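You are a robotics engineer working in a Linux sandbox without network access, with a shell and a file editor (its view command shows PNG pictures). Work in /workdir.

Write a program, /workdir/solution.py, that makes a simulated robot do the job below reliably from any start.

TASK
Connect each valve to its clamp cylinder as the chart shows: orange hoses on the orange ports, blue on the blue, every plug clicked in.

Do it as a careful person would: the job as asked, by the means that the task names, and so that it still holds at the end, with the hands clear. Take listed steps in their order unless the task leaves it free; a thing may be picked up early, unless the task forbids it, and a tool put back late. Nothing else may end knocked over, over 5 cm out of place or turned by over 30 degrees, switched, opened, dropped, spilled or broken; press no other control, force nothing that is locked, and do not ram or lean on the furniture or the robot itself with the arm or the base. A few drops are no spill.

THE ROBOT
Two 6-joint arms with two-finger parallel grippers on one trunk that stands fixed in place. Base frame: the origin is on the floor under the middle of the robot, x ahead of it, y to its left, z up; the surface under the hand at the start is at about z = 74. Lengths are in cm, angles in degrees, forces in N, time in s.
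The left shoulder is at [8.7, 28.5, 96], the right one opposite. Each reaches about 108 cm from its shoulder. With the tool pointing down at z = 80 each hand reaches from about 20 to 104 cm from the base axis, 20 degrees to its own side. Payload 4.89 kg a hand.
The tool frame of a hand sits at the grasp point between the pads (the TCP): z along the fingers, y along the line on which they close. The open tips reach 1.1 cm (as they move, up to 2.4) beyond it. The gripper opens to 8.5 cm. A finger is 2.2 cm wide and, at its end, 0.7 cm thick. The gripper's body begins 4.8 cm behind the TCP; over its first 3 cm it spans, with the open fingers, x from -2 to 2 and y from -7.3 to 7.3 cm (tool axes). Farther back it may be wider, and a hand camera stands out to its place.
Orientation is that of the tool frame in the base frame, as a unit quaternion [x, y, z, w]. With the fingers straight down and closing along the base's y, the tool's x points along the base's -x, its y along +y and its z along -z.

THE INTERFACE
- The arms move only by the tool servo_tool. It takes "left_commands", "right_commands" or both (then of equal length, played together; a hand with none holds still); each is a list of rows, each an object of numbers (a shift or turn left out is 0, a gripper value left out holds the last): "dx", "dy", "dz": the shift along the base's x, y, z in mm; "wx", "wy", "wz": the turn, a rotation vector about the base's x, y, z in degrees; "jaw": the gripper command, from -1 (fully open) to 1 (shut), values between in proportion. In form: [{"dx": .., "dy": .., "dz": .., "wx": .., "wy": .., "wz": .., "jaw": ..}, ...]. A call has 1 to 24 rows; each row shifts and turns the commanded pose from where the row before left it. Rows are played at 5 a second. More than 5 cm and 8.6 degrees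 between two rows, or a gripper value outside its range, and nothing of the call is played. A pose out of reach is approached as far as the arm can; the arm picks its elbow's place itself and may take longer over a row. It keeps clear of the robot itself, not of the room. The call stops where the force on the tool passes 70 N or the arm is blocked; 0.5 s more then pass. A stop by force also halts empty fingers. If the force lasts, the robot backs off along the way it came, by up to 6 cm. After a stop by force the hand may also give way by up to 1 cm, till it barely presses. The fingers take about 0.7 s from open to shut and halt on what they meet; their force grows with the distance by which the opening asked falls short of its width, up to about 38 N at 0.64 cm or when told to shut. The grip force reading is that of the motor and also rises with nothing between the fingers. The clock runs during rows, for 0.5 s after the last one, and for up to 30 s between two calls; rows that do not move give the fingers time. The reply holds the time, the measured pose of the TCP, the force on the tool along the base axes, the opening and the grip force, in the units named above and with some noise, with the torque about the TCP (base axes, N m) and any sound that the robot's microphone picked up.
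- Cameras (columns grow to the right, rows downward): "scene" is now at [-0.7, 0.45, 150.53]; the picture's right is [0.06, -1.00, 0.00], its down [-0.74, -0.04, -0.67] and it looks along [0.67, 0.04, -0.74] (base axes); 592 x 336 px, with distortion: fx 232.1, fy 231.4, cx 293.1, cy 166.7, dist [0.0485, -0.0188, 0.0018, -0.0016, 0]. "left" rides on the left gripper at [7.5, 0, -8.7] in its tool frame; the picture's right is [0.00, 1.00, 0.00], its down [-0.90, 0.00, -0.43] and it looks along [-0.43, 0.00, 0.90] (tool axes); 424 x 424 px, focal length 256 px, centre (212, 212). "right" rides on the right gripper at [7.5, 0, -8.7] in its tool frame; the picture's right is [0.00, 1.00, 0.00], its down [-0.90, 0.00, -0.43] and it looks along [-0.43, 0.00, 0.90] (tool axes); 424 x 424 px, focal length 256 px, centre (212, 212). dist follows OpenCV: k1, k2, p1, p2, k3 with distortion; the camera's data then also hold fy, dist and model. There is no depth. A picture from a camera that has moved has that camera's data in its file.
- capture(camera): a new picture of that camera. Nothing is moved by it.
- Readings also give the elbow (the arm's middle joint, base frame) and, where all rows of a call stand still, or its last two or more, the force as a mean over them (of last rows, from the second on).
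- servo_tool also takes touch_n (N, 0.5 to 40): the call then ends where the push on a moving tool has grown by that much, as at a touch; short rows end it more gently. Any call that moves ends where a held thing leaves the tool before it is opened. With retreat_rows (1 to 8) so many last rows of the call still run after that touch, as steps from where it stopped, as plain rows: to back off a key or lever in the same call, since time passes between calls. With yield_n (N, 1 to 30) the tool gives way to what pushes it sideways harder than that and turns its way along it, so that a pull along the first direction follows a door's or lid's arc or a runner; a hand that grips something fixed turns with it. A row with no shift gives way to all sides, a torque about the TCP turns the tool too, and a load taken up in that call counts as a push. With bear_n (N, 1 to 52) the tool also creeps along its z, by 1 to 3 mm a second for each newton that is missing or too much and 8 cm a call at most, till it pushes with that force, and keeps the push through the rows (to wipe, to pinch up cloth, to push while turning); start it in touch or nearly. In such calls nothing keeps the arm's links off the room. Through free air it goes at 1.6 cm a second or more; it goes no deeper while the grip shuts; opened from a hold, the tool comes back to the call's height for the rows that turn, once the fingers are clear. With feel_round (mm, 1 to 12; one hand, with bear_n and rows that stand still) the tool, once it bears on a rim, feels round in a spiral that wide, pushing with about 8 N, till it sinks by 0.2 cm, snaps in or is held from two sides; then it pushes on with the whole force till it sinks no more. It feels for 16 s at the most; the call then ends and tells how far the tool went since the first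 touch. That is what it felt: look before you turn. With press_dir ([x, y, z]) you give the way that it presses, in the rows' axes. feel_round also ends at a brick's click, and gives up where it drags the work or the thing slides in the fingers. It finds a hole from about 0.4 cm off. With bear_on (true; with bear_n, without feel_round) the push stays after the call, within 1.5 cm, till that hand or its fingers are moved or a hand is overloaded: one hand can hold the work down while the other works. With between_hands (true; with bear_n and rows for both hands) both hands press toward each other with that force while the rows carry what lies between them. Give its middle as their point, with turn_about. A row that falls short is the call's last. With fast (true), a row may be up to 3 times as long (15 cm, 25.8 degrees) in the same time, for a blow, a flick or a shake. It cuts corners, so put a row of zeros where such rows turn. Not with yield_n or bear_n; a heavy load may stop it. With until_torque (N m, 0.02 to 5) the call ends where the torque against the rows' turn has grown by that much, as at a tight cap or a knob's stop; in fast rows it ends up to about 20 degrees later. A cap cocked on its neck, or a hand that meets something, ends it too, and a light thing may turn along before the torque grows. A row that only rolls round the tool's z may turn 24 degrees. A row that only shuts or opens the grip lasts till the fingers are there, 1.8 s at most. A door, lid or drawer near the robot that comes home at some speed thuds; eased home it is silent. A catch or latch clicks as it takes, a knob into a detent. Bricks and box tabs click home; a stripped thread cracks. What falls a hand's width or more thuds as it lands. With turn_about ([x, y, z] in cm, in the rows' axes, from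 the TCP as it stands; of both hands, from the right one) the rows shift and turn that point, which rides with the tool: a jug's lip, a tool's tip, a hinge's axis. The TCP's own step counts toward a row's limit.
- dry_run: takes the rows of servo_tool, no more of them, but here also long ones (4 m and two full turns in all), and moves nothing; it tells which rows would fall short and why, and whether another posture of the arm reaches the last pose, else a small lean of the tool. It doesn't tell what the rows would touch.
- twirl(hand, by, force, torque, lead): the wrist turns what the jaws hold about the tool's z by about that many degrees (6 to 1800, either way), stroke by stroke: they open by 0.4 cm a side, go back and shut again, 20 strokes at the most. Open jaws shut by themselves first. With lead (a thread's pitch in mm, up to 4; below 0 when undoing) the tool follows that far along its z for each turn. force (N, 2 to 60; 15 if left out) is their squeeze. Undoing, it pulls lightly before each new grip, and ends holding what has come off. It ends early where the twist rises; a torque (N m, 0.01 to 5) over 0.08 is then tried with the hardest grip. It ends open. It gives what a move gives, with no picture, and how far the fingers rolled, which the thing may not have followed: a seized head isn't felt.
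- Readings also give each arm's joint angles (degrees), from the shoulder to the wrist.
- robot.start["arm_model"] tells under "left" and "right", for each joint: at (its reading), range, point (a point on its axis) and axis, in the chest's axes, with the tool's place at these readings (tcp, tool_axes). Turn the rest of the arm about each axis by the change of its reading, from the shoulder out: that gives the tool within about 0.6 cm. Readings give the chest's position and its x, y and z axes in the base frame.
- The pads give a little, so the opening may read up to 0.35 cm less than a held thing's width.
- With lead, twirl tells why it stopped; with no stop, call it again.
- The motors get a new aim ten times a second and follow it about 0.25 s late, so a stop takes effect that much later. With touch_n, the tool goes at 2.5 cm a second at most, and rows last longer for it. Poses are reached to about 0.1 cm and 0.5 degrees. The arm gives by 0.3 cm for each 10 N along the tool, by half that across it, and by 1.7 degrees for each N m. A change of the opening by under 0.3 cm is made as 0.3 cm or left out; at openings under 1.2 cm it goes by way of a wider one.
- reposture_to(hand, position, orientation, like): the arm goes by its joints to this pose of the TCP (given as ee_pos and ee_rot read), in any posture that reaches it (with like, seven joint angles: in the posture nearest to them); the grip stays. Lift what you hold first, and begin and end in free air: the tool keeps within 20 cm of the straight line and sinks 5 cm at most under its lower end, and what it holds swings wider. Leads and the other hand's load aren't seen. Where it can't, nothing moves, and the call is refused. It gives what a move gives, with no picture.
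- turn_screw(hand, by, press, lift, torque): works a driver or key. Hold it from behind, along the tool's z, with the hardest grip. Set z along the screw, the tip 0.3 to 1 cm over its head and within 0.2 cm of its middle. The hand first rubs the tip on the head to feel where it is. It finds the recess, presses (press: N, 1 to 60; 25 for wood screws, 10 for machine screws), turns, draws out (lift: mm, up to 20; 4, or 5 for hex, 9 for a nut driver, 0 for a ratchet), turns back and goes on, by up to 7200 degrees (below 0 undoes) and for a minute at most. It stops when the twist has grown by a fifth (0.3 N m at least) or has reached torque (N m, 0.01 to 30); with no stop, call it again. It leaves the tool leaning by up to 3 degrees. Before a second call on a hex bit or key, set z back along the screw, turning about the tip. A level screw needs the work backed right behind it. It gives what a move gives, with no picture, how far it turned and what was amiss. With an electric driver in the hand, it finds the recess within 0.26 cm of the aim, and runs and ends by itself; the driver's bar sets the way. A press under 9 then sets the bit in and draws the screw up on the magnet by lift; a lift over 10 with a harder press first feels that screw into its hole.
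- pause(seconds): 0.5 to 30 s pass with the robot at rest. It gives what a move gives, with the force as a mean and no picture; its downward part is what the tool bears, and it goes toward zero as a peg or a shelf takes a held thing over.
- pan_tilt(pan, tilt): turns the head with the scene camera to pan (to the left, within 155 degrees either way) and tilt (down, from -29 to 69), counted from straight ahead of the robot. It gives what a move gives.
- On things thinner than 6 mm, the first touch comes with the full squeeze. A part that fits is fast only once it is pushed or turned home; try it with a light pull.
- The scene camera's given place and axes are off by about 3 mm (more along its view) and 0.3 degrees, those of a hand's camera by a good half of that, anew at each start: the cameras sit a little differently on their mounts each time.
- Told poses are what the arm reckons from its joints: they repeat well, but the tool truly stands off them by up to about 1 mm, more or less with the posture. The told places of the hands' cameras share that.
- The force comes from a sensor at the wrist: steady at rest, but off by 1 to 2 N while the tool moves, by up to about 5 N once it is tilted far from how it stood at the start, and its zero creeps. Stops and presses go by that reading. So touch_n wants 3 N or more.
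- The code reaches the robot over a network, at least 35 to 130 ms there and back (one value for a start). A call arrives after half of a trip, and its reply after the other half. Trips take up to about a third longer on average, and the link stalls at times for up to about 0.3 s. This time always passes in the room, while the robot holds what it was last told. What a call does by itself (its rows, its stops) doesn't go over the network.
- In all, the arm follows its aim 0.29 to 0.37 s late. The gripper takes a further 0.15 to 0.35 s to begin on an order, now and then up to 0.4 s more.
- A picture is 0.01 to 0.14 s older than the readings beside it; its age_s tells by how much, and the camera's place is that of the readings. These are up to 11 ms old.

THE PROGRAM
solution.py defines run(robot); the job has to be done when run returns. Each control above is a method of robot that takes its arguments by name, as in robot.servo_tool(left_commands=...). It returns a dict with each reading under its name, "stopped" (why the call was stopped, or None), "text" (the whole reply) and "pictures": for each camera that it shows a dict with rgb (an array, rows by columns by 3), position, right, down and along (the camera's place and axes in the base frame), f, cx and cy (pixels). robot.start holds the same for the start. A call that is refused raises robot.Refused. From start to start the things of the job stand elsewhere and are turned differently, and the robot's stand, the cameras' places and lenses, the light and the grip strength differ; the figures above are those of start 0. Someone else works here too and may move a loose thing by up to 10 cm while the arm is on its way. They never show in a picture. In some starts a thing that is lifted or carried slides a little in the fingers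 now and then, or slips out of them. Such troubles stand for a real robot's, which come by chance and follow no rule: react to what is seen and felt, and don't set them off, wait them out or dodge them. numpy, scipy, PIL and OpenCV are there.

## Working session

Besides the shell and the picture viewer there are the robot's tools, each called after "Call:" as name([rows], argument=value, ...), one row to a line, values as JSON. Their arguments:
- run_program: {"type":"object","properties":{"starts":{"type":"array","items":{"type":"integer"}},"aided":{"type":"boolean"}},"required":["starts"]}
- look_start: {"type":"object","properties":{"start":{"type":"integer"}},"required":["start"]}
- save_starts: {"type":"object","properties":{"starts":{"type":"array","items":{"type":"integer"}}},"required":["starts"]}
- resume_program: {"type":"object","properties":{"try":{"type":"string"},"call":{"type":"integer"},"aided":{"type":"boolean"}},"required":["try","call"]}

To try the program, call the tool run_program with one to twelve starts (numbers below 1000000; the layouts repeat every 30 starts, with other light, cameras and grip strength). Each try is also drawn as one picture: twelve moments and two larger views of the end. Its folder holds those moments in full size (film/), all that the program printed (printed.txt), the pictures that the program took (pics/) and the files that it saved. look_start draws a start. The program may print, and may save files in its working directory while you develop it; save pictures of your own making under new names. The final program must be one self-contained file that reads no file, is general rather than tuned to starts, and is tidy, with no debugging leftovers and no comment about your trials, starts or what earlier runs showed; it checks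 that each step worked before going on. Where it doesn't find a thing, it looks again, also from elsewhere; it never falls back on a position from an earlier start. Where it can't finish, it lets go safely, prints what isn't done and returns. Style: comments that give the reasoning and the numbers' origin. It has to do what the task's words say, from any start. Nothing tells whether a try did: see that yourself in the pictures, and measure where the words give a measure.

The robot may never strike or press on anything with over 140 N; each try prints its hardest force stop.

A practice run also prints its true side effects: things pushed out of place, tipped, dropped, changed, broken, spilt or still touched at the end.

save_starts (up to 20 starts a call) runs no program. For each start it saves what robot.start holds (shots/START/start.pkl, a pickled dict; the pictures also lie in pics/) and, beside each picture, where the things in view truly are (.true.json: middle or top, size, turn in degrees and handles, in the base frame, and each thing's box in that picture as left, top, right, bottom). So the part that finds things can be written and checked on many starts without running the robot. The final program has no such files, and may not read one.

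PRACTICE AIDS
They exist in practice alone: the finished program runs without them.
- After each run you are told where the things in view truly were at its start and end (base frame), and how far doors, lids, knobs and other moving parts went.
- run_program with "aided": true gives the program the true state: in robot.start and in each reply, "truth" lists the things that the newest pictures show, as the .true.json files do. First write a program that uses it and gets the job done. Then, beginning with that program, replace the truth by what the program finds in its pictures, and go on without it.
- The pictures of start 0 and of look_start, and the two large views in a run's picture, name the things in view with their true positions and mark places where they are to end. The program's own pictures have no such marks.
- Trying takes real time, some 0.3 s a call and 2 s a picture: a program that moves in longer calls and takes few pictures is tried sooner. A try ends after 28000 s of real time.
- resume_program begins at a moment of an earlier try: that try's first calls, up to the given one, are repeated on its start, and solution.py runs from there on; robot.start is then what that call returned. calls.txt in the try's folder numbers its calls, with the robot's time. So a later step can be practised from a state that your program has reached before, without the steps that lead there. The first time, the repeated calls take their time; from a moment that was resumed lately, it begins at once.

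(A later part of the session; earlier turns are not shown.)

Call:
run_program(starts=[29,9,27,16,7,12,25,15,2,11,20,22], aided=true)

```text
start 29: the program ran to its end; ended at 882 s after 399 calls; force stops 0; side effects: none; picture: runs/025_start29/film.png
truly, at the start (base frame, cm): orange air hose middle [65.3, -29.5, 74.4]; orange hose plug middle [56.0, -22.9, 74.8], turned 42.0 degrees; orange hose plug middle [60.9, -18.9, 74.8], turned 35.0 degrees; blue air hose middle [54.3, 34.1, 74.4]; blue hose plug middle [49.3, 24.0, 74.8], turned 165.0 degrees; blue hose plug middle [53.7, 22.9, 74.8], turned 165.0 degrees; orange air hose middle [65.1, 41.3, 74.4]; orange hose plug middle [61.5, 30.6, 74.8], turned 173.0 degrees; orange hose plug middle [66.1, 30.1, 74.8], turned 173.0 degrees; blue air hose middle [68.0, -8.7, 78.6]; blue hose plug middle [70.0, -19.7, 75.0], turned 21.0 degrees; blue hose plug middle [77.7, -14.7, 75.2], turned 37.0 degrees; orange air hose middle [84.1, -30.2, 74.4]; orange hose plug middle [77.7, -21.0, 74.8], turned 23.0 degrees; orange hose plug middle [81.9, -19.2, 74.8], turned 23.0 degrees; blue air hose middle [84.1, 40.5, 74.4]
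truly, at the end (base frame, cm): orange air hose middle [79.8, 2.7, 90.4]; orange hose plug middle [84.9, -4.3, 80.1], turned -180.0 degrees; orange hose plug middle [75.8, 9.0, 80.1], turned 178.0 degrees; blue air hose middle [77.1, 10.0, 89.9]; blue hose plug middle [84.9, 6.9, 80.1], turned -5.0 degrees; blue hose plug middle [69.3, 17.0, 80.2], turned 45.0 degrees; orange air hose middle [80.9, 9.6, 90.2]; orange hose plug middle [84.9, 17.8, 80.2], turned 31.0 degrees; orange hose plug middle [75.8, 1.0, 80.1], turned 82.0 degrees; blue air hose middle [78.0, 7.5, 89.7]; blue hose plug middle [69.2, 1.0, 80.1], turned 45.0 degrees; blue hose plug middle [84.9, 14.3, 80.2], turned 42.0 degrees; orange air hose middle [79.5, -1.0, 90.6]; orange hose plug middle [84.9, 3.1, 80.1], turned 179.0 degrees; orange hose plug middle [75.8, -7.0, 80.1], turned -107.0 degrees; blue air hose middle [77.3, -6.1, 89.9]
The chart shows V1 to C3, V2 to C1, V3 to C4, V4 to C2
Trouble: the plug is not where it should be
Trouble: the plug is not where it should be
All eight hoses are on, every plug clicked in.
done 8 sounds []

start 9: the program ran to its end; ended at 1024 s after 498 calls; force stops 1, the hardest at 70 N; side effects: none; picture: runs/025_start9/film.png
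truly, at the start (base frame, cm): orange air hose middle [40.8, -14.1, 74.4]; orange hose plug middle [45.3, -3.8, 74.8], turned -35.0 degrees; orange hose plug middle [49.0, -6.5, 74.8], turned -35.0 degrees; blue air hose middle [57.8, 45.0, 74.4]; blue hose plug middle [50.7, 36.3, 74.8], turned 152.0 degrees; blue hose plug middle [54.7, 34.2, 74.8], turned 152.0 degrees; orange air hose middle [68.2, 43.0, 74.4]; orange hose plug middle [63.3, 32.8, 74.8], turned 166.0 degrees; orange hose plug middle [67.8, 31.7, 74.8], turned 166.0 degrees; blue air hose middle [58.9, -24.3, 74.4]; blue hose plug middle [57.3, -13.2, 74.8], turned -3.0 degrees; blue hose plug middle [61.9, -13.4, 74.8], turned -3.0 degrees; orange air hose middle [61.0, -26.4, 74.8]; orange hose plug middle [64.1, -15.8, 75.0], turned 171.0 degrees; orange hose plug middle [66.5, -17.5, 74.8], turned 140.0 degrees; blue air hose middle [76.4, 49.1, 74.4]
truly, at the end (base frame, cm): orange air hose middle [74.9, 18.9, 91.0]; orange hose plug middle [79.9, 15.5, 80.2], turned 125.0 degrees; orange hose plug middle [70.8, 22.0, 80.1], turned 121.0 degrees; blue air hose middle [73.4, 11.6, 89.8]; blue hose plug middle [79.9, 19.2, 80.1], turned 16.0 degrees; blue hose plug middle [64.3, 6.0, 80.1], turned 58.0 degrees; orange air hose middle [74.5, 5.1, 90.1]; orange hose plug middle [79.9, 8.1, 80.1], turned 11.0 degrees; orange hose plug middle [70.8, -2.0, 80.1], turned 55.0 degrees; blue air hose middle [72.1, 5.7, 89.5]; blue hose plug middle [79.9, -2.8, 80.1], turned 150.0 degrees; blue hose plug middle [64.2, 14.0, 80.1], turned 176.0 degrees; orange air hose middle [74.4, 7.0, 90.5]; orange hose plug middle [70.8, 14.0, 80.1], turned -17.0 degrees; orange hose plug middle [79.9,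 0.7, 80.1], turned -138.0 degrees; blue air hose middle [71.5, 1.5, 90.4]
The chart shows V1 to C3, V2 to C1, V3 to C4, V4 to C2
Trouble: the plug did not click in
Trouble: the plug did not click in
Trouble: the plug did not click in
All eight hoses are on, every plug clicked in.
done 8 sounds []

start 27: the program ran to its end; ended at 994 s after 456 calls; force stops 0; side effects: none; picture: runs/025_start27/film.png
truly, at the start (base frame, cm): orange air hose middle [39.4, -13.3, 74.4]; orange hose plug middle [36.8, -2.4, 74.8], turned 2.0 degrees; orange hose plug middle [41.4, -2.3, 74.8], turned 2.0 degrees; blue air hose middle [43.4, 40.5, 74.4]; blue hose plug middle [41.4, 29.5, 74.8], turned -178.0 degrees; blue hose plug middle [46.0, 29.6, 74.8], turned -178.0 degrees; orange air hose middle [59.6, 41.9, 74.4]; orange hose plug middle [58.5, 30.7, 74.8], turned -174.0 degrees; orange hose plug middle [63.0, 31.2, 74.8], turned -174.0 degrees; blue air hose middle [64.7, -26.3, 74.4]; blue hose plug middle [57.4, -17.7, 74.8], turned 28.0 degrees; blue hose plug middle [61.5, -15.5, 74.8], turned 28.0 degrees; orange air hose middle [71.2, -21.2, 74.8]; orange hose plug middle [66.9, -10.6, 74.8], turned 12.0 degrees; orange hose plug middle [71.5, -10.1, 74.8], turned 12.0 degrees; blue air hose middle [67.6, 45.7, 74.7]
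truly, at the end (base frame, cm): orange air hose middle [69.7, 18.5, 90.9]; orange hose plug middle [74.9, 15.5, 80.1], turned 134.0 degrees; orange hose plug middle [65.8, 22.0, 80.1], turned 160.0 degrees; blue air hose middle [68.4, 11.5, 89.8]; blue hose plug middle [74.9, 19.2, 80.1], turned 16.0 degrees; blue hose plug middle [59.2, 6.0, 80.1], turned 49.0 degrees; orange air hose middle [71.5, 13.7, 90.0]; orange hose plug middle [74.9, 22.9, 80.1], turned 31.0 degrees; orange hose plug middle [65.8, 6.0, 80.1], turned 77.0 degrees; blue air hose middle [67.3, 17.3, 90.3]; blue hose plug middle [74.9, 11.9, 80.1], turned 135.0 degrees; blue hose plug middle [59.2, 22.0, 80.2], turned 149.0 degrees; orange air hose middle [70.2, 7.4, 90.6]; orange hose plug middle [65.8, 14.0, 80.1], turned -47.0 degrees; orange hose plug middle [74.9, 0.7, 80.1], turned -48.0 degrees; blue air hose middle [66.7, 5.1, 89.5]
The chart shows V1 to C3, V2 to C1, V3 to C4, V4 to C2
Trouble: the plug is not where it should be
Trouble: the plug is not where it should be
All eight hoses are on, every plug clicked in.
done 8 sounds []

start 16: the program ran to its end; ended at 770 s after 344 calls; force stops 0; side effects: none; picture: runs/025_start16/film.png
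truly, at the start (base frame, cm): orange air hose middle [57.8, -27.2, 74.4]; orange hose plug middle [55.5, -16.3, 74.8], turned 0.0 degrees; orange hose plug middle [60.1, -16.2, 74.8], turned 0.0 degrees; blue air hose middle [64.4, 33.2, 74.4]; blue hose plug middle [63.6, 22.0, 74.8], turned -172.0 degrees; blue hose plug middle [68.2, 22.6, 74.8], turned -172.0 degrees; orange air hose middle [78.7, 31.4, 74.4]; orange hose plug middle [73.3, 21.6, 74.8], turned 164.0 degrees; orange hose plug middle [77.7, 20.2, 74.8], turned 162.0 degrees; blue air hose middle [75.8, -39.0, 74.7]; blue hose plug middle [71.5, -29.0, 75.0], turned -151.0 degrees; blue hose plug middle [75.3, -28.3, 74.8], turned 177.0 degrees; orange air hose middle [83.1, -31.7, 74.4]; orange hose plug middle [82.0, -20.5, 74.8], turned -6.0 degrees; orange hose plug middle [86.5, -20.9, 74.8], turned -6.0 degrees; blue air hose middle [80.9, 36.4, 74.7]
truly, at the end (base frame, cm): orange air hose middle [84.7, 8.7, 90.9]; orange hose plug middle [89.9, 5.5, 80.1], turned 135.0 degrees; orange hose plug middle [80.8, 12.0, 80.1], turned 136.0 degrees; blue air hose middle [83.4, 1.8, 89.8]; blue hose plug middle [89.9, 9.3, 80.1], turned 16.0 degrees; blue hose plug middle [74.2, -4.0, 80.2], turned 47.0 degrees; orange air hose middle [86.4, 3.9, 90.2]; orange hose plug middle [89.9, 12.8, 80.2], turned 30.0 degrees; orange hose plug middle [80.8, -3.9, 80.2], turned 85.0 degrees; blue air hose middle [81.8, -5.0, 89.5]; blue hose plug middle [74.2, 4.0, 80.1], turned -28.0 degrees; blue hose plug middle [89.9, -12.9, 80.1], turned -39.0 degrees; orange air hose middle [85.6, -2.0, 90.5]; orange hose plug middle [89.9, -9.3, 80.1], turned 164.0 degrees; orange hose plug middle [80.9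, 4.0, 80.1], turned 178.0 degrees; blue air hose middle [81.7, 5.7, 90.1]
The chart shows V1 to C3, V2 to C1, V3 to C4, V4 to C2
All eight hoses are on, every plug clicked in.
done 8 sounds []

start 7: the program ran to its end; ended at 703 s after 336 calls; force stops 0; side effects: none; picture: runs/025_start7/film.png
truly, at the start (base frame, cm): orange air hose middle [61.8, -34.3, 74.4]; orange hose plug middle [61.8, -23.1, 74.8], turned -12.0 degrees; orange hose plug middle [66.3, -24.0, 74.8], turned -12.0 degrees; blue air hose middle [49.0, 21.8, 74.4]; blue hose plug middle [51.9, 10.9, 74.8], turned -154.0 degrees; blue hose plug middle [56.0, 12.9, 74.8], turned -154.0 degrees; orange air hose middle [68.5, 30.1, 74.4]; orange hose plug middle [61.5, 21.3, 74.8], turned 153.0 degrees; orange hose plug middle [65.6, 19.3, 74.8], turned 153.0 degrees; blue air hose middle [76.6, -36.7, 74.4]; blue hose plug middle [72.0, -26.4, 74.8], turned 12.0 degrees; blue hose plug middle [76.5, -25.4, 74.8], turned 12.0 degrees; orange air hose middle [85.9, -38.5, 74.4]; orange hose plug middle [81.0, -28.4, 74.8], turned 15.0 degrees; orange hose plug middle [84.6, -27.5, 74.8], turned 19.0 degrees; blue air hose middle [81.5, 30.6, 74.4]
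truly, at the end (base frame, cm): orange air hose middle [85.6, -2.1, 90.5]; orange hose plug middle [89.9, -9.3, 80.2], turned 165.0 degrees; orange hose plug middle [80.8, 4.0, 80.1], turned 177.0 degrees; blue air hose middle [82.0, 7.0, 90.3]; blue hose plug middle [74.2, 12.0, 80.2], turned 175.0 degrees; blue hose plug middle [89.9, 1.9, 80.1], turned 135.0 degrees; orange air hose middle [86.6, 3.7, 90.1]; orange hose plug middle [89.9, 12.8, 80.2], turned 30.0 degrees; orange hose plug middle [80.8, -3.9, 80.1], turned 84.0 degrees; blue air hose middle [82.2, -4.0, 89.5]; blue hose plug middle [89.9, -12.9, 80.1], turned 150.0 degrees; blue hose plug middle [74.2, 4.0, 80.1], turned 164.0 degrees; orange air hose middle [84.4, 7.4, 90.7]; orange hose plug middle [89.9, 5.5, 80.1], turned 135.0 degrees; orange hose plug middle [80.8, 12.0, 80.1], turned 134.0 degrees; blue air hose middle [83.3, 1.7, 89.8]
The chart shows V1 to C3, V2 to C1, V3 to C4, V4 to C2
All eight hoses are on, every plug clicked in.
done 8 sounds []

start 12: the program ran to its end; ended at 805 s after 391 calls; force stops 0; side effects: none; picture: runs/025_start12/film.png
truly, at the start (base frame, cm): orange air hose middle [51.9, -42.1, 74.4]; orange hose plug middle [46.8, -32.0, 74.8], turned 15.0 degrees; orange hose plug middle [51.2, -30.8, 74.8], turned 15.0 degrees; blue air hose middle [38.1, 16.1, 74.4]; blue hose plug middle [36.2, 5.0, 74.8], turned -178.0 degrees; blue hose plug middle [40.8, 5.2, 74.8], turned -178.0 degrees; orange air hose middle [64.1, 19.2, 74.9]; orange hose plug middle [56.1, 11.7, 74.8], turned 144.0 degrees; orange hose plug middle [58.0, 9.9, 74.8], turned 136.0 degrees; blue air hose middle [59.8, -47.5, 74.8]; blue hose plug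 middle [57.0, -37.2, 75.0], turned -157.0 degrees; blue hose plug middle [59.7, -36.7, 74.8], turned 173.0 degrees; orange air hose middle [69.5, -44.0, 74.4]; orange hose plug middle [70.4, -32.7, 74.8], turned -16.0 degrees; orange hose plug middle [74.4, -34.0, 74.8], turned -13.0 degrees; blue air hose middle [67.0, 22.5, 74.4]
truly, at the end (base frame, cm): orange air hose middle [70.4, -3.7, 90.2]; orange hose plug middle [74.9, -4.5, 80.1], turned 135.0 degrees; orange hose plug middle [65.8, 2.0, 80.1], turned 134.0 degrees; blue air hose middle [66.5, -3.8, 90.1]; blue hose plug middle [59.2, 2.0, 80.1], turned 154.0 degrees; blue hose plug middle [74.9, -8.1, 80.1], turned 135.0 degrees; orange air hose middle [68.8, -12.7, 90.4]; orange hose plug middle [65.8, -6.0, 80.1], turned 91.0 degrees; orange hose plug middle [74.9, -19.3, 80.1], turned 142.0 degrees; blue air hose middle [66.0, -15.5, 89.3]; blue hose plug middle [59.2, -6.0, 80.1], turned 2.0 degrees; blue hose plug middle [74.9, -22.9, 80.1], turned -101.0 degrees; orange air hose middle [69.6, -14.9, 90.3]; orange hose plug middle [74.9, -11.9, 80.1], turned -149.0 degrees; orange hose plug middle [65.8, -22.0, 80.1], turned -112.0 degrees; blue air hose middle [66.7, -17.2, 89.9]
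The chart shows V1 to C3, V2 to C1, V3 to C4, V4 to C2
Trouble: the plug is not where it should be
All eight hoses are on, every plug clicked in.
done 8 sounds []

start 25: the program ran to its end; ended at 697 s after 327 calls; force stops 0; side effects: none; picture: runs/025_start25/film.png
truly, at the start (base frame, cm): orange air hose middle [50.9, -39.0, 74.8]; orange hose plug middle [49.8, -28.3, 75.0], turned -168.0 degrees; orange hose plug middle [54.3, -28.8, 74.8], turned 156.0 degrees; blue air hose middle [47.9, 29.0, 74.4]; blue hose plug middle [49.9, 17.9, 74.8], turned -158.0 degrees; blue hose plug middle [54.1, 19.6, 74.8], turned -158.0 degrees; orange air hose middle [62.6, 31.6, 74.4]; orange hose plug middle [63.6, 20.4, 74.8], turned -163.0 degrees; orange hose plug middle [68.0, 21.7, 74.8], turned -163.0 degrees; blue air hose middle [59.3, -30.9, 74.4]; blue hose plug middle [58.2, -19.9, 74.8], turned -7.0 degrees; blue hose plug middle [62.8, -20.1, 74.8], turned -8.0 degrees; orange air hose middle [74.1, -33.0, 74.8]; orange hose plug middle [69.5, -22.8, 74.8], turned 13.0 degrees; orange hose plug middle [73.0, -21.9, 74.8], turned 17.0 degrees; blue air hose middle [73.7, 34.7, 74.4]
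truly, at the end (base frame, cm): orange air hose middle [75.8, -2.4, 90.5]; orange hose plug middle [70.8, 4.0, 80.1], turned -11.0 degrees; orange hose plug middle [79.9, -9.3, 80.3], turned -10.0 degrees; blue air hose middle [73.5, 1.4, 89.7]; blue hose plug middle [79.9, 9.3, 80.1], turned 16.0 degrees; blue hose plug middle [64.2, -4.0, 80.1], turned 66.0 degrees; orange air hose middle [76.6, 3.6, 90.1]; orange hose plug middle [79.9, 12.9, 80.3], turned 31.0 degrees; orange hose plug middle [70.8, -4.0, 80.1], turned 77.0 degrees; blue air hose middle [72.2, 7.1, 90.2]; blue hose plug middle [79.9, 1.9, 80.1], turned 134.0 degrees; blue hose plug middle [64.2, 12.0, 80.1], turned 164.0 degrees; orange air hose middle [74.7, 8.5, 90.9]; orange hose plug middle [79.9, 5.5, 80.1], turned 136.0 degrees; orange hose plug middle [70.8, 12.0, 80.1], turned 133.0 degrees; blue air hose middle [72.3, -4.9, 89.5]
The chart shows V1 to C3, V2 to C1, V3 to C4, V4 to C2
All eight hoses are on, every plug clicked in.
done 8 sounds []

start 15: the program ran to its end; ended at 1050 s after 502 calls; force stops 0; side effects: none; picture: runs/025_start15/film.png
truly, at the start (base frame, cm): orange air hose middle [55.5, -38.2, 74.4]; orange hose plug middle [48.3, -29.6, 74.8], turned 26.0 degrees; orange hose plug middle [52.4, -27.2, 74.8], turned 28.0 degrees; blue air hose middle [32.5, 17.5, 74.4]; blue hose plug middle [36.5, 7.0, 74.8], turned -147.0 degrees; blue hose plug middle [40.4, 9.5, 74.8], turned -147.0 degrees; orange air hose middle [56.2, 30.7, 74.4]; orange hose plug middle [56.7, 19.5, 74.8], turned -166.0 degrees; orange hose plug middle [61.2, 20.6, 74.8], turned -166.0 degrees; blue air hose middle [59.8, -40.9, 75.1]; blue hose plug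 middle [60.8, -30.1, 74.8], turned 180.0 degrees; blue hose plug middle [64.8, -31.5, 74.9], turned 147.0 degrees; orange air hose middle [70.5, -35.6, 74.4]; orange hose plug middle [67.8, -24.6, 74.8], turned 2.0 degrees; orange hose plug middle [72.4, -24.5, 74.8], turned 3.0 degrees; blue air hose middle [67.7, 32.7, 74.4]
truly, at the end (base frame, cm): orange air hose middle [69.7, -10.4, 90.6]; orange hose plug middle [74.9, -6.9, 80.2], turned -151.0 degrees; orange hose plug middle [65.8, -17.0, 80.1], turned -107.0 degrees; blue air hose middle [66.8, -10.1, 89.4]; blue hose plug middle [59.2, -1.0, 80.1], turned 164.0 degrees; blue hose plug middle [74.9, -17.9, 80.1], turned 106.0 degrees; orange air hose middle [71.6, -1.3, 90.1]; orange hose plug middle [74.9, 7.8, 80.2], turned 31.0 degrees; orange hose plug middle [65.8, -9.0, 80.1], turned 83.0 degrees; blue air hose middle [68.0, -3.7, 89.7]; blue hose plug middle [59.2, -8.9, 80.1], turned -13.0 degrees; blue hose plug middle [74.9, 4.3, 80.1], turned 50.0 degrees; orange air hose middle [70.7, 3.9, 91.0]; orange hose plug middle [74.9, 0.5, 80.1], turned 165.0 degrees; orange hose plug middle [65.8, 6.9, 80.2], turned 116.0 degrees; blue air hose middle [67.2, -16.0, 90.0]
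The chart shows V1 to C3, V2 to C1, V3 to C4, V4 to C2
Trouble: a move ended early: out of reach
Trouble: a move ended early: out of reach
Trouble: the plug is not where it should be
Trouble: a move ended early: out of reach
Trouble: a move ended early: out of reach
Trouble: a move ended early: out of reach
Trouble: a move ended early: out of reach
All eight hoses are on, every plug clicked in.
done 8 sounds []

start 2: the program ran to its end; ended at 797 s after 369 calls; force stops 0; side effects: none; picture: runs/025_start2/film.png
truly, at the start (base frame, cm): orange air hose middle [54.2, -31.0, 74.4]; orange hose plug middle [52.9, -19.9, 74.8], turned -5.0 degrees; orange hose plug middle [57.5, -20.3, 74.8], turned -5.0 degrees; blue air hose middle [51.8, 34.6, 74.4]; blue hose plug middle [48.4, 23.9, 74.8], turned 174.0 degrees; blue hose plug middle [53.0, 23.4, 74.8], turned 174.0 degrees; orange air hose middle [65.7, 30.6, 74.4]; orange hose plug middle [59.6, 21.1, 74.8], turned 159.0 degrees; orange hose plug middle [63.9, 19.5, 74.8], turned 159.0 degrees; blue air hose middle [66.7, -39.1, 74.4]; blue hose plug middle [63.7, -28.3, 74.8], turned 4.0 degrees; blue hose plug middle [68.3, -28.0, 74.8], turned 4.0 degrees; orange air hose middle [71.7, -31.1, 74.4]; orange hose plug middle [70.5, -19.6, 74.8], turned -18.0 degrees; orange hose plug middle [74.9, -21.1, 74.8], turned -18.0 degrees; blue air hose middle [73.4, 34.7, 74.4]
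truly, at the end (base frame, cm): orange air hose middle [75.6, -2.2, 90.5]; orange hose plug middle [79.9, -9.3, 80.1], turned 180.0 degrees; orange hose plug middle [70.9, 4.0, 80.1], turned -179.0 degrees; blue air hose middle [73.2, 1.3, 89.8]; blue hose plug middle [79.9, 9.2, 80.2], turned 16.0 degrees; blue hose plug middle [64.2, -4.0, 80.2], turned 64.0 degrees; orange air hose middle [76.5, 3.7, 90.0]; orange hose plug middle [79.9, 12.9, 80.1], turned 30.0 degrees; orange hose plug middle [70.8, -4.0, 80.1], turned 78.0 degrees; blue air hose middle [71.1, -7.4, 90.3]; blue hose plug middle [79.9, -5.5, 80.2], turned -164.0 degrees; blue hose plug middle [64.2, -12.0, 80.1], turned -177.0 degrees; orange air hose middle [73.9, 9.2, 90.7]; orange hose plug middle [79.9, 5.5, 80.1], turned 136.0 degrees; orange hose plug middle [70.8, 12.0, 80.1], turned -180.0 degrees; blue air hose middle [71.6, 5.9, 90.1]
The chart shows V1 to C3, V2 to C1, V3 to C4, V4 to C2
Trouble: the plug is not where it should be
All eight hoses are on, every plug clicked in.
done 8 sounds []

start 11: the program ran to its end; ended at 858 s after 382 calls; force stops 0; side effects: none; picture: runs/025_start11/film.png
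truly, at the start (base frame, cm): orange air hose middle [50.8, -15.4, 74.4]; orange hose plug middle [42.7, -7.6, 74.8], turned 34.0 degrees; orange hose plug middle [46.5, -5.0, 74.8], turned 34.0 degrees; blue air hose middle [42.6, 29.6, 74.4]; blue hose plug middle [43.4, 18.4, 74.8], turned -164.0 degrees; blue hose plug middle [47.8, 19.6, 74.8], turned -164.0 degrees; orange air hose middle [57.4, 36.0, 74.4]; orange hose plug middle [55.9, 24.9, 74.8], turned -176.0 degrees; orange hose plug middle [60.5, 25.2, 74.8], turned -176.0 degrees; blue air hose middle [57.8, -26.1, 74.6]; blue hose plug middle [52.3, -16.2, 74.9], turned 18.0 degrees; blue hose plug middle [57.0, -14.8, 74.8], turned 15.0 degrees; orange air hose middle [74.6, -27.6, 74.4]; orange hose plug middle [71.4, -16.8, 74.8], turned 5.0 degrees; orange hose plug middle [76.0, -16.4, 74.8], turned 5.0 degrees; blue air hose middle [78.2, 36.3, 74.4]
truly, at the end (base frame, cm): orange air hose middle [73.2, 2.4, 90.1]; orange hose plug middle [70.8, 9.0, 80.1], turned -54.0 degrees; orange hose plug middle [79.9, -4.2, 80.1], turned 180.0 degrees; blue air hose middle [72.4, 9.1, 87.9]; blue hose plug middle [79.9, 6.9, 80.1], turned -45.0 degrees; blue hose plug middle [64.3, 16.9, 80.2], turned 35.0 degrees; orange air hose middle [76.3, 8.9, 90.2]; orange hose plug middle [79.9, 17.9, 80.2], turned 30.0 degrees; orange hose plug middle [70.8, 1.1, 80.1], turned 77.0 degrees; blue air hose middle [71.0, -2.4, 90.0]; blue hose plug middle [79.9, -0.5, 80.1], turned -166.0 degrees; blue hose plug middle [64.2, -7.0, 80.1], turned -172.0 degrees; orange air hose middle [74.1, 0.4, 90.2]; orange hose plug middle [79.9, 3.1, 80.1], turned -166.0 degrees; orange hose plug middle [70.8, -7.0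, 80.1], turned -104.0 degrees; blue air hose middle [72.6, 7.4, 89.9]
The chart shows V1 to C3, V2 to C1, V3 to C4, V4 to C2
Trouble: the plug is not where it should be
Trouble: the plug is not where it should be
All eight hoses are on, every plug clicked in.
done 8 sounds []

start 20: the program ran to its end; ended at 868 s after 426 calls; force stops 0; side effects: none; picture: runs/025_start20/film.png
truly, at the start (base frame, cm): orange air hose middle [42.0, -23.0, 74.4]; orange hose plug middle [43.2, -11.8, 74.8], turned -18.0 degrees; orange hose plug middle [47.6, -13.3, 74.8], turned -18.0 degrees; blue air hose middle [56.6, 41.4, 74.4]; blue hose plug middle [54.4, 30.4, 74.8], turned -180.0 degrees; blue hose plug middle [59.0, 30.5, 74.8], turned -180.0 degrees; orange air hose middle [63.8, 41.5, 74.4]; orange hose plug middle [63.3, 30.3, 74.8], turned -171.0 degrees; orange hose plug middle [67.8, 31.0, 74.8], turned -171.0 degrees; blue air hose middle [56.5, -28.1, 75.2]; blue hose plug middle [51.1, -19.0, 74.9], turned -140.0 degrees; blue hose plug middle [53.1, -17.7, 74.9], turned -170.0 degrees; orange air hose middle [62.5, -26.0, 74.4]; orange hose plug middle [63.2, -14.6, 74.8], turned -15.0 degrees; orange hose plug middle [67.9, -16.3, 74.8], turned -15.0 degrees; blue air hose middle [72.0, 43.6, 74.4]
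truly, at the end (base frame, cm): orange air hose middle [78.4, 17.8, 86.4]; orange hose plug middle [79.9, 10.5, 80.1], turned 135.0 degrees; orange hose plug middle [70.7, 17.0, 80.2], turned 100.0 degrees; blue air hose middle [73.1, 6.4, 89.8]; blue hose plug middle [79.9, 14.3, 80.1], turned 15.0 degrees; blue hose plug middle [64.2, 1.0, 80.1], turned 48.0 degrees; orange air hose middle [77.4, 8.4, 89.7]; orange hose plug middle [79.9, 17.9, 80.1], turned 31.0 degrees; orange hose plug middle [70.8, 1.0, 80.1], turned 115.0 degrees; blue air hose middle [71.8, -0.3, 89.4]; blue hose plug middle [64.2, 9.0, 80.1], turned -17.0 degrees; blue hose plug middle [79.9, -7.9, 80.1], turned -92.0 degrees; orange air hose middle [75.5, 3.0, 90.5]; orange hose plug middle [79.9, -4.2, 80.2], turned -179.0 degrees; orange hose plug middle [70.8, 9.0, 80.1], turned -180.0 degrees; blue air hose middle [72.1, -5.8, 90.0]
The chart shows V1 to C3, V2 to C1, V3 to C4, V4 to C2
Trouble: the plug is not where it should be
All eight hoses are on, every plug clicked in.
done 8 sounds []

start 22: the program ran to its end; ended at 1407 s after 730 calls; force stops 0; side effects: none; picture: runs/025_start22/film.png
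truly, at the start (base frame, cm): orange air hose middle [45.9, -31.8, 74.4]; orange hose plug middle [46.8, -20.6, 74.8], turned -16.0 degrees; orange hose plug middle [51.2, -21.9, 74.8], turned -16.0 degrees; blue air hose middle [50.4, 33.0, 74.6]; blue hose plug middle [44.1, 23.8, 74.8], turned 157.0 degrees; blue hose plug middle [47.2, 22.3, 74.9], turned 153.0 degrees; orange air hose middle [55.0, 31.3, 74.7]; orange hose plug middle [57.4, 20.3, 74.8], turned -156.0 degrees; orange hose plug middle [61.4, 22.2, 74.8], turned -157.0 degrees; blue air hose middle [62.0, -35.5, 74.4]; blue hose plug middle [63.0, -24.3, 74.8], turned -17.0 degrees; blue hose plug middle [67.4, -25.6, 74.8], turned -17.0 degrees; orange air hose middle [74.6, -31.2, 74.4]; orange hose plug middle [72.1, -20.2, 74.8], turned 1.0 degrees; orange hose plug middle [76.7, -20.1, 74.8], turned 1.0 degrees; blue air hose middle [77.9, 30.6, 74.4]
truly, at the end (base frame, cm): orange air hose middle [73.8, -6.0, 90.5]; orange hose plug middle [70.9, -12.0, 80.2], turned -106.0 degrees; blue air hose middle [59.0, 24.0, 75.5]; blue hose plug middle [63.5, 33.7, 74.9], turned 148.0 degrees; blue hose plug middle [61.2, 34.5, 74.9], turned 178.0 degrees; orange air hose middle [74.3, -2.7, 90.5]; orange hose plug middle [70.8, 4.0, 80.1], turned 86.0 degrees; orange hose plug middle [79.9, -9.3, 80.1], turned 85.0 degrees; blue air hose middle [72.9, 5.7, 89.9]; blue hose plug middle [79.9, 1.9, 80.2], turned 135.0 degrees; blue hose plug middle [64.3, 12.0, 80.2], turned 163.0 degrees; orange air hose middle [74.6, 4.8, 90.1]; orange hose plug middle [79.9, 12.8, 80.2], turned -150.0 degrees; orange hose plug middle [70.8, -4.0, 80.1], turned 165.0 degrees; blue air hose middle [72.5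, -9.6, 90.4]; blue hose plug middle [79.9, -5.6, 80.1], turned 14.0 degrees
The chart shows V1 to C3, V2 to C1, V3 to C4, V4 to C2
Trouble: the plug did not click in
Trouble: the plug did not click in
Trouble: the plug is not where it should be
Trouble: the plug is not where it should be
Trouble: the plug is not where it should be
Trouble: the plug is not where it should be
Trouble: the plug is not where it should be
Trouble: the plug is not where it should be
Trouble: the plug is not where it should be
Trouble: the plug is not where it should be
EXC _Stop('time')
done 7 sounds []
```

```bash
cd /workdir && ls && wc -l src/*.py && ls runs | tail -20 && cat lf lg build.sh
```

```text
base.py
build.sh
crop.py
e1.py
e2.py
e3.py
e4.py
e5.py
e6.py
e7.py
e8.py
geo.py
k1.py
kin.py
lf
lg
log.txt
m1.py
mont.py
off.py
old_f_job.py
pics
rigs.npy
runs
shots
show.py
show2.py
solution.py
src
start0
t1.py
t10.py
t11.py
t12.py
t13.py
t14.py
t15.py
t16.py
t17.py
t18.py
t19.py
t2.py
t20.py
t3.py
t4.py
t5.py
t6.py
t7.py
t8.py
t9.py
v
x1.py
x2.py
  163 src/a_geometry.py
  188 src/b_arms.py
   99 src/c_view.py
  216 src/d_vision.py
   74 src/e_bench.py
  161 src/f_plan.py
  567 src/g_job.py
   14 src/x_data.py
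  118 src/y_debug.py
 1600 total
020_start9
021_start9
022_start9
023_start9
024_start16
024_start25
024_start29
024_start9
025_start11
025_start12
025_start15
025_start16
025_start2
025_start20
025_start22
025_start25
025_start27
025_start29
025_start7
025_start9
#!/bin/sh
# lf RUN t0 t1
awk -v a=$2 -v b=$3 '$1>=a && $1<=b' /workdir/runs/$1/log.txt | sed "s/  */ /g; s/{'touch_n': /t/; s/stopped in row /r/; s/ (right hand)//; s/ (left hand)//; s/ true(out,y,along).*//; s/play //; s/\['bear_n', 'press_dir', 'turn_about'\]/wig/" | grep -v -E "^ ?[0-9.]+ (plug_in|take|choose|plan_hand_over) *$" | cut -c1-${4:-170}
#!/bin/sh
cut -c1-${2:-200} /workdir/runs/$1/log.txt
#!/bin/sh
cd /workdir; cat src/[a-h]_*.py $1 > solution.py
```

```bash
cd /workdir && cat src/a_geometry.py src/b_arms.py
```

```text
from collections import namedtuple
from contextlib import suppress
from itertools import combinations, permutations, product

import cv2
import numpy as np
from scipy.spatial.transform import Rotation

# ---------------------------------------------------------------- sizes (cm, degrees)
# The sizes of the parts were measured in the hand cameras' pictures.
TABLE = 74.0                     # given by the task
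ORANGE, BLUE = 0, 1
COLOUR_NAMES = ("orange", "blue")

# The rig's frame: origin in the middle of the valves' row of ports, at the ports' top;
# x away from the robot, y to the left. Valves and cylinders count from the left, as
# they do on the chart. Ports 0 to 7 are the valves', 8 to 15 the cylinders';
# even ones are orange, odd ones blue.
PORTS = np.array([(0, y + side, 0) for y in (11.1, 3.7, -3.7, -11.1) for side in (1.8, -1.8)]
                 + [(x, y, 0) for y in (12, 4, -4, -12) for x in (-9.1, -15.7)], float)
PORT_HEIGHT = 5.0                # over the table
RING_OUTER, RING_INNER, RING_THICK = 1.1, 0.63, 0.35
RIG_LOW, RIG_HIGH = np.array([-24.0, -15.5, -5.0]), np.array([5.0, 15.5, 0.0])
# The chart stands behind the valves' row and leans back.
CHART_BEHIND, CHART_LEAN, CHART_HEIGHT, CHART_HALF = 8.5, 28, 30.5, 21.0

# A plug, from its tip: metal nose and collar, coloured sleeve, metal ferrule, hose.
SLEEVE_RADIUS, SLEEVE_HALF = 0.8, 1.0
TIP_AHEAD = 3.2                  # the tip, from the sleeve's middle
SEAT_DEPTH = 1.4                 # the tip of a plug that has clicked in, under the port's top
PLUG_TOP = 3.7                   # and the end of its ferrule, over the port's top

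PAD_HALF, PAD_END = 1.1, 2.35    # the pads in the tool frame, when nearly shut
OPEN = 8.52                      # the widest opening

UP = np.array([0.0, 0.0, 1.0])


class Trouble(Exception):
    """A step has not worked; the job takes stock and goes on from what it finds."""


class Blocked(Trouble):
    """A move has ended short of its goal."""


class NotSeen(Trouble):
    """A plug is not where it was expected."""


# ---------------------------------------------------------------- geometry
def unit(v):
    return v / np.linalg.norm(v, axis=-1, keepdims=True)


def dot(a, b):
    return np.sum(a * b, axis=-1)


def toward(azimuth):
    """The level direction at that angle from the base's x."""
    a = np.radians(azimuth)
    return np.stack([np.cos(a), np.sin(a), np.zeros_like(a)], -1)


def azimuth_of(v):
    return np.degrees(np.arctan2(v[..., 1], v[..., 0]))


def wrap(angle):
    return (angle + 180) % 360 - 180


def angle_between(a, b):
    return np.degrees(np.arccos(np.clip(dot(unit(a), unit(b)), -1, 1)))


def yawed(azimuth):
    return Rotation.from_euler("z", azimuth, degrees=True).as_matrix()


def attitude(azimuth, tilt, bank=0.0):
    """Tool axes with the camera's side toward azimuth and the gripper leaning that way by tilt."""
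    angles = np.stack(np.broadcast_arrays(azimuth, tilt, bank + 180.0), -1)
    return Rotation.from_euler("ZYX", angles, degrees=True).as_matrix()


def frame(z, x):
    """Axes with that z, and with x as near to the given one as it can be."""
    z = unit(z)
    x = unit(x - z * dot(x, z))
    return np.column_stack([x, np.cross(z, x), z])


class Pose(namedtuple("Pose", "p R")):
    """A frame's origin and its axes (the columns of R), in the base frame."""

    def place(self, local):
        return self.p + np.asarray(local) @ self.R.T

    def local(self, point):
        return (np.asarray(point) - self.p) @ self.R

    def shifted(self, step):
        return Pose(self.p + step, self.R)

    def backed(self, distance):
        return self.shifted(-distance * self.R[:, 2])

    def at_height(self, z):
        return self.shifted((z - self.p[2]) * UP)


class Plug(namedtuple("Plug", "centre axis")):
    """The middle of a plug's sleeve and the direction of its tip."""

    @property
    def tip(self):
        return self.centre + TIP_AHEAD * self.axis

    def seen_from(self, pose):
        return Plug(pose.local(self.centre), self.axis @ pose.R)

    def carried_by(self, pose):
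        return Plug(pose.place(self.centre), pose.R @ self.axis)


def standing(tip):
    return Plug(tip + TIP_AHEAD * UP, -UP)


def grip_for(slant, depth, ahead=0.0):
    """Where a plug is to lie in the tool frame.

    It is slanted against the fingers, so that its hose passes the gripper's body and the
    hand's camera sees it from the side; a slant below zero has the tip point away from the
    camera. Its axis runs `depth` inside the pads' rear corner. Their front corner is 1.35
    before the sleeve's middle, or by `ahead` more: 1.35 leaves it 0.45 over the port when
    the plug is home.
    """
    s, c = np.sin(np.radians(abs(slant))), np.cos(np.radians(slant))
    axis, across, mirror = np.array([s, 0, c]), np.array([c, 0, -s]), (np.sign(slant), 1, 1)
    along = PAD_HALF * s + PAD_END * c - 1.35 - ahead
    aside = -PAD_HALF * c - PAD_END * s + depth
    return Plug((along * axis + aside * across) * mirror, axis * mirror)


HANGING_GRIP = grip_for(40, 1.25)
# Where the free plug comes to rest when the held one points down and the hose bends toward x. The hose
# keeps the plane of its bend; the plug's weight draws it to 7.5 aside and 9.2 lower, leaning by 9 degrees.
USUAL_HANG = Plug(np.array([7.5, 0, -9.2]), unit(np.array([-0.16, 0, -1])))


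def pose_for(grip, plug, side):
    """The tool pose that puts a plug held as `grip` at `plug`, with the gripper toward `side`."""
    R = frame(plug.axis, side) @ frame(grip.axis, -UP).T
    return Pose(plug.centre - R @ grip.centre, R)


def box_distance(points, low, high):
    return np.linalg.norm(np.maximum(np.maximum(low - points, points - high), 0), axis=-1)


# ---------------------------------------------------------------- the arms
# Spheres (x, y, z, radius; tool frame) round the gripper behind its fingers, as the other
# hand's camera shows it: camera and stalk, cable box, finger linkages, body and wrist.
GRIPPER = np.array([(7.5, 0, -8.7, 2.1), (5, 0, -10.5, 1.3), (-3.8, 0, -8.5, 2.0),
                    (0, 3.6, -4, 2.2), (0, -3.6, -4, 2.2), (0, 0, -8.5, 3.9),
                    (0, 0, -13, 4.0), (0, 0, -18, 4.2)])
# Their radii, and those of the spheres that stand for the wrist's three joints, the elbow and the forearm.
RADII = np.r_[GRIPPER[:, 3], 6, 8.5, 6, 7, 7, 5, 5, 5]
CAMERA = np.array([7.5, 0, -8.7])
CAMERA_TILT = 25.4               # between the camera's view and the fingers


class Hand:
    """One arm: its geometry, its camera's correction, and the plug that it holds."""

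    def __init__(self, name, start):
        self.name = name
        self.side = 1 if name == "left" else -1
        self.lens_shift = np.zeros(3)    # the camera's true place from its told one, along its own axes
        self.grip = None         # the held plug, in the tool frame
        self.turn = 0.0          # with that plug tip down: the gripper's lean, from the way the hose bends
        self.hang = None         # and where the hose's other plug then hangs, as in USUAL_HANG
        self.sure = False        # whether that grip is good for plugging in
        model = start["arm_model"][name]
        # Of the seven joints listed, the third is fixed.
        joints = np.delete(np.array(model["point"], float), 2, 0) + start["chest position"]
        normal = unit(np.array(model["axis"][1], float))
        tcp = np.array(model["tcp"]) + start["chest position"]
        roll_axis, bend_axis = (unit(np.array(model["axis"][i], float)) for i in (6, 5))
        centre = joints[4] + bend_axis * dot(joints[5] - joints[4], bend_axis)

        def span(a, b):
            return np.linalg.norm(np.cross(b - a, normal))

        self.shoulder = joints[0]
        self.upper, self.fore = span(joints[1], joints[2]), span(joints[2], joints[3])
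        self.knuckle = span(joints[3], centre)
        self.offset = dot(centre - joints[0], normal)
        self.length = abs(dot(tcp - centre, roll_axis))

    def posture(self, p, R):
        """For many tool poses: the arm's heading, how far (degrees) its joints stay from their
        limits and from singular postures, and the centres of the spheres round its links."""
        centre = p - self.length * R[:, :, 2]
        arm = centre - self.shoulder
        level = np.maximum(np.hypot(arm[:, 0], arm[:, 1]), abs(self.offset))
        heading = azimuth_of(arm) - np.degrees(np.arcsin(self.offset / level))
        ahead, normal = toward(heading), toward(heading + 90)
        knuckle = unit(np.cross(R[:, :, 2], normal))
        wrist = centre - self.knuckle * knuckle
        fore_end = wrist - self.offset * normal
        reach = np.linalg.norm(fore_end - self.shoulder, axis=1)
        line = unit(fore_end - self.shoulder)
        along = (self.upper ** 2 - self.fore ** 2 + reach ** 2) / (2 * reach)
        out = np.sqrt(np.maximum(self.upper ** 2 - along ** 2, 0))
        elbow = self.shoulder + along[:, None] * line + out[:, None] * np.cross(line, normal)
        fold = np.degrees(np.arccos(np.clip(
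            (reach ** 2 - self.upper ** 2 - self.fore ** 2) / (2 * self.upper * self.fore), -1, 1)))
        bend = angle_between(R[:, :, 2], normal)
        roll = angle_between(R[:, :, 0], -knuckle)
        slack = np.min([fold - 15, 155 - fold, bend - 20, 160 - bend, 170 - roll,
                        dot(line, ahead) * 90], axis=0)
        links = [centre, wrist, fore_end, elbow, elbow + self.offset * normal]
        links += [fore_end + (elbow - fore_end) * k / 4 for k in (1, 2, 3)]
        return heading, slack, np.concatenate([p[:, None] + GRIPPER[:, :3] @ R.transpose(0, 2, 1), np.stack(links, 1)], 1)

    def angles(self, pose):
        """Azimuth, tilt and bank. The roll joint ends where the camera's side points along the
        arm, so the azimuth is counted from there: between two such, the wrist never winds up."""
        azimuth, tilt, bank = Rotation.from_matrix(pose.R).as_euler("ZYX", degrees=True)
        heading = self.posture(pose.p[None], pose.R[None])[0][0]
        return np.array([heading + (azimuth - heading) % 360, tilt, wrap(bank - 180)])

    def path(self, a, b, shares):
        """Positions and axes at those shares of the way from pose a to pose b."""
        first, last, s = self.angles(a), self.angles(b), np.asarray(shares)[:, None]
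        return a.p + s * (b.p - a.p), attitude(*(first + s * (last - first)).T)

    def sweep(self, *poses, samples=8):
        """The joints' least slack and the links' spheres on the way through those poses."""
        legs = [self.path(a, b, np.linspace(0, 1, samples)) for a, b in zip(poses, poses[1:])]
        p, R = map(np.concatenate, zip(*legs)) if legs else (poses[0].p[None], poses[0].R[None])
        _, slack, centres = self.posture(p, R)
        return slack.min(), centres


def camera_pose(position, azimuth, tilt):
    """The tool pose that puts its camera at that position."""
    R = attitude(azimuth, tilt)
    return Pose(np.asarray(position) - R @ CAMERA, R)


def jaw_command(gap):
    return float(1 - 2 * gap / OPEN)


class Driver:
    """Plays moves on the robot and keeps its latest readings."""

    def __init__(self, robot):
        self.robot = robot
        self.now = robot.start
        self.sounds = []
        self.left, self.right = self.hands = [Hand(name, robot.start) for name in ("left", "right")]

    def other(self, hand):
        return self.right if hand is self.left else self.left

    def reading(self, hand, name):
        return np.array(self.now[f"{hand.name}_{name}"], float)

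    def pose(self, hand):
        return Pose(self.reading(hand, "ee_pos"), Rotation.from_quat(self.reading(hand, "ee_rot")).as_matrix())

    def holds(self, hand):
        return abs(self.reading(hand, "finger_gap") - 2 * SLEEVE_RADIUS) < 0.3

    def held(self, hand):
        return hand.grip.carried_by(self.pose(hand))

    def note(self, reply):
        self.now = reply
        if reply.get("heard"):
            self.sounds.append(str(reply["heard"]))

    def heard(self, *words):
        """Whether such a sound has come since it was last asked for."""
        found = [sound for sound in self.sounds if any(word in sound for word in words)]
        self.sounds = [sound for sound in self.sounds if sound not in found]
        return bool(found)

    def play(self, rows, **options):
        """One call with {hand: rows}; tells why it stopped, if it did."""
        try:
            self.note(self.robot.servo_tool(**{f"{hand.name}_commands": r for hand, r in rows.items()}, **options))
        except self.robot.Refused as refusal:
            raise Blocked(f"a move was refused: {refusal}") from refusal
        for hand in self.hands:
            if hand.grip is not None and not self.holds(hand):
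                hand.grip = None
                raise Trouble(f"the plug slipped out of the {hand.name} hand")
        return self.now["stopped"]

    def move(self, goals, step=4.8, jaw=None, **options):
        """Brings {hand: pose} there together, at up to `step` cm a row. Each call starts and ends
        gently, so that a hanging hose swings little; that puts its top speed at 1.5 times the mean."""
        starts = {hand: self.pose(hand) for hand in goals}
        rows_needed = 1.5 * max(max(np.linalg.norm(goal.p - starts[hand].p) / step,
                                    np.linalg.norm(hand.angles(goal) - hand.angles(starts[hand])) / 8.0)
                                for hand, goal in goals.items())
        calls = max(1, int(np.ceil(rows_needed / 24)))
        t = np.linspace(0, 1, max(2, int(np.ceil(rows_needed / calls))) + 1)
        for call in range(calls):
            rows, ends = {}, {}
            for hand, goal in goals.items():
                p, R = hand.path(starts[hand], goal, (call + t * t * (3 - 2 * t)) / calls)
                turns = Rotation.from_matrix(R[1:] @ R[:-1].transpose(0, 2, 1)).as_rotvec(degrees=True)
                rows[hand] = [dict(zip(("dx", "dy", "dz", "wx", "wy", "wz"), map(float, row)))
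                              for row in np.c_[10 * np.diff(p, axis=0), turns]]
                if jaw is not None:
                    rows[hand][0]["jaw"] = jaw_command(jaw)
                ends[hand] = p[-1]
            stopped = self.play(rows, **options)
            short = max(np.linalg.norm(self.pose(hand).p - end) for hand, end in ends.items())
            if stopped or short > 1.0:
                raise Blocked(f"a move ended early: {stopped or 'out of reach'}")

    def move_toward(self, goals, **options):
        """Like move, for goals that need not be reached. Hands that hinder each other go one by one."""
        try:
            self.move(goals, **options)
        except Blocked:
            for hand in goals if len(goals) > 1 else ():
                with suppress(Blocked):
                    self.move({hand: goals[hand]}, **options)

    def open_to(self, hands, gap):
        self.play({hand: [{"jaw": jaw_command(gap)}] for hand in hands})

    def picture(self, camera):
        return View(self.robot.capture(camera=camera)["pictures"][camera])

    def look(self, hand):
        view = self.picture(hand.name)
        view.position += hand.lens_shift @ view.axes
        return view
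```

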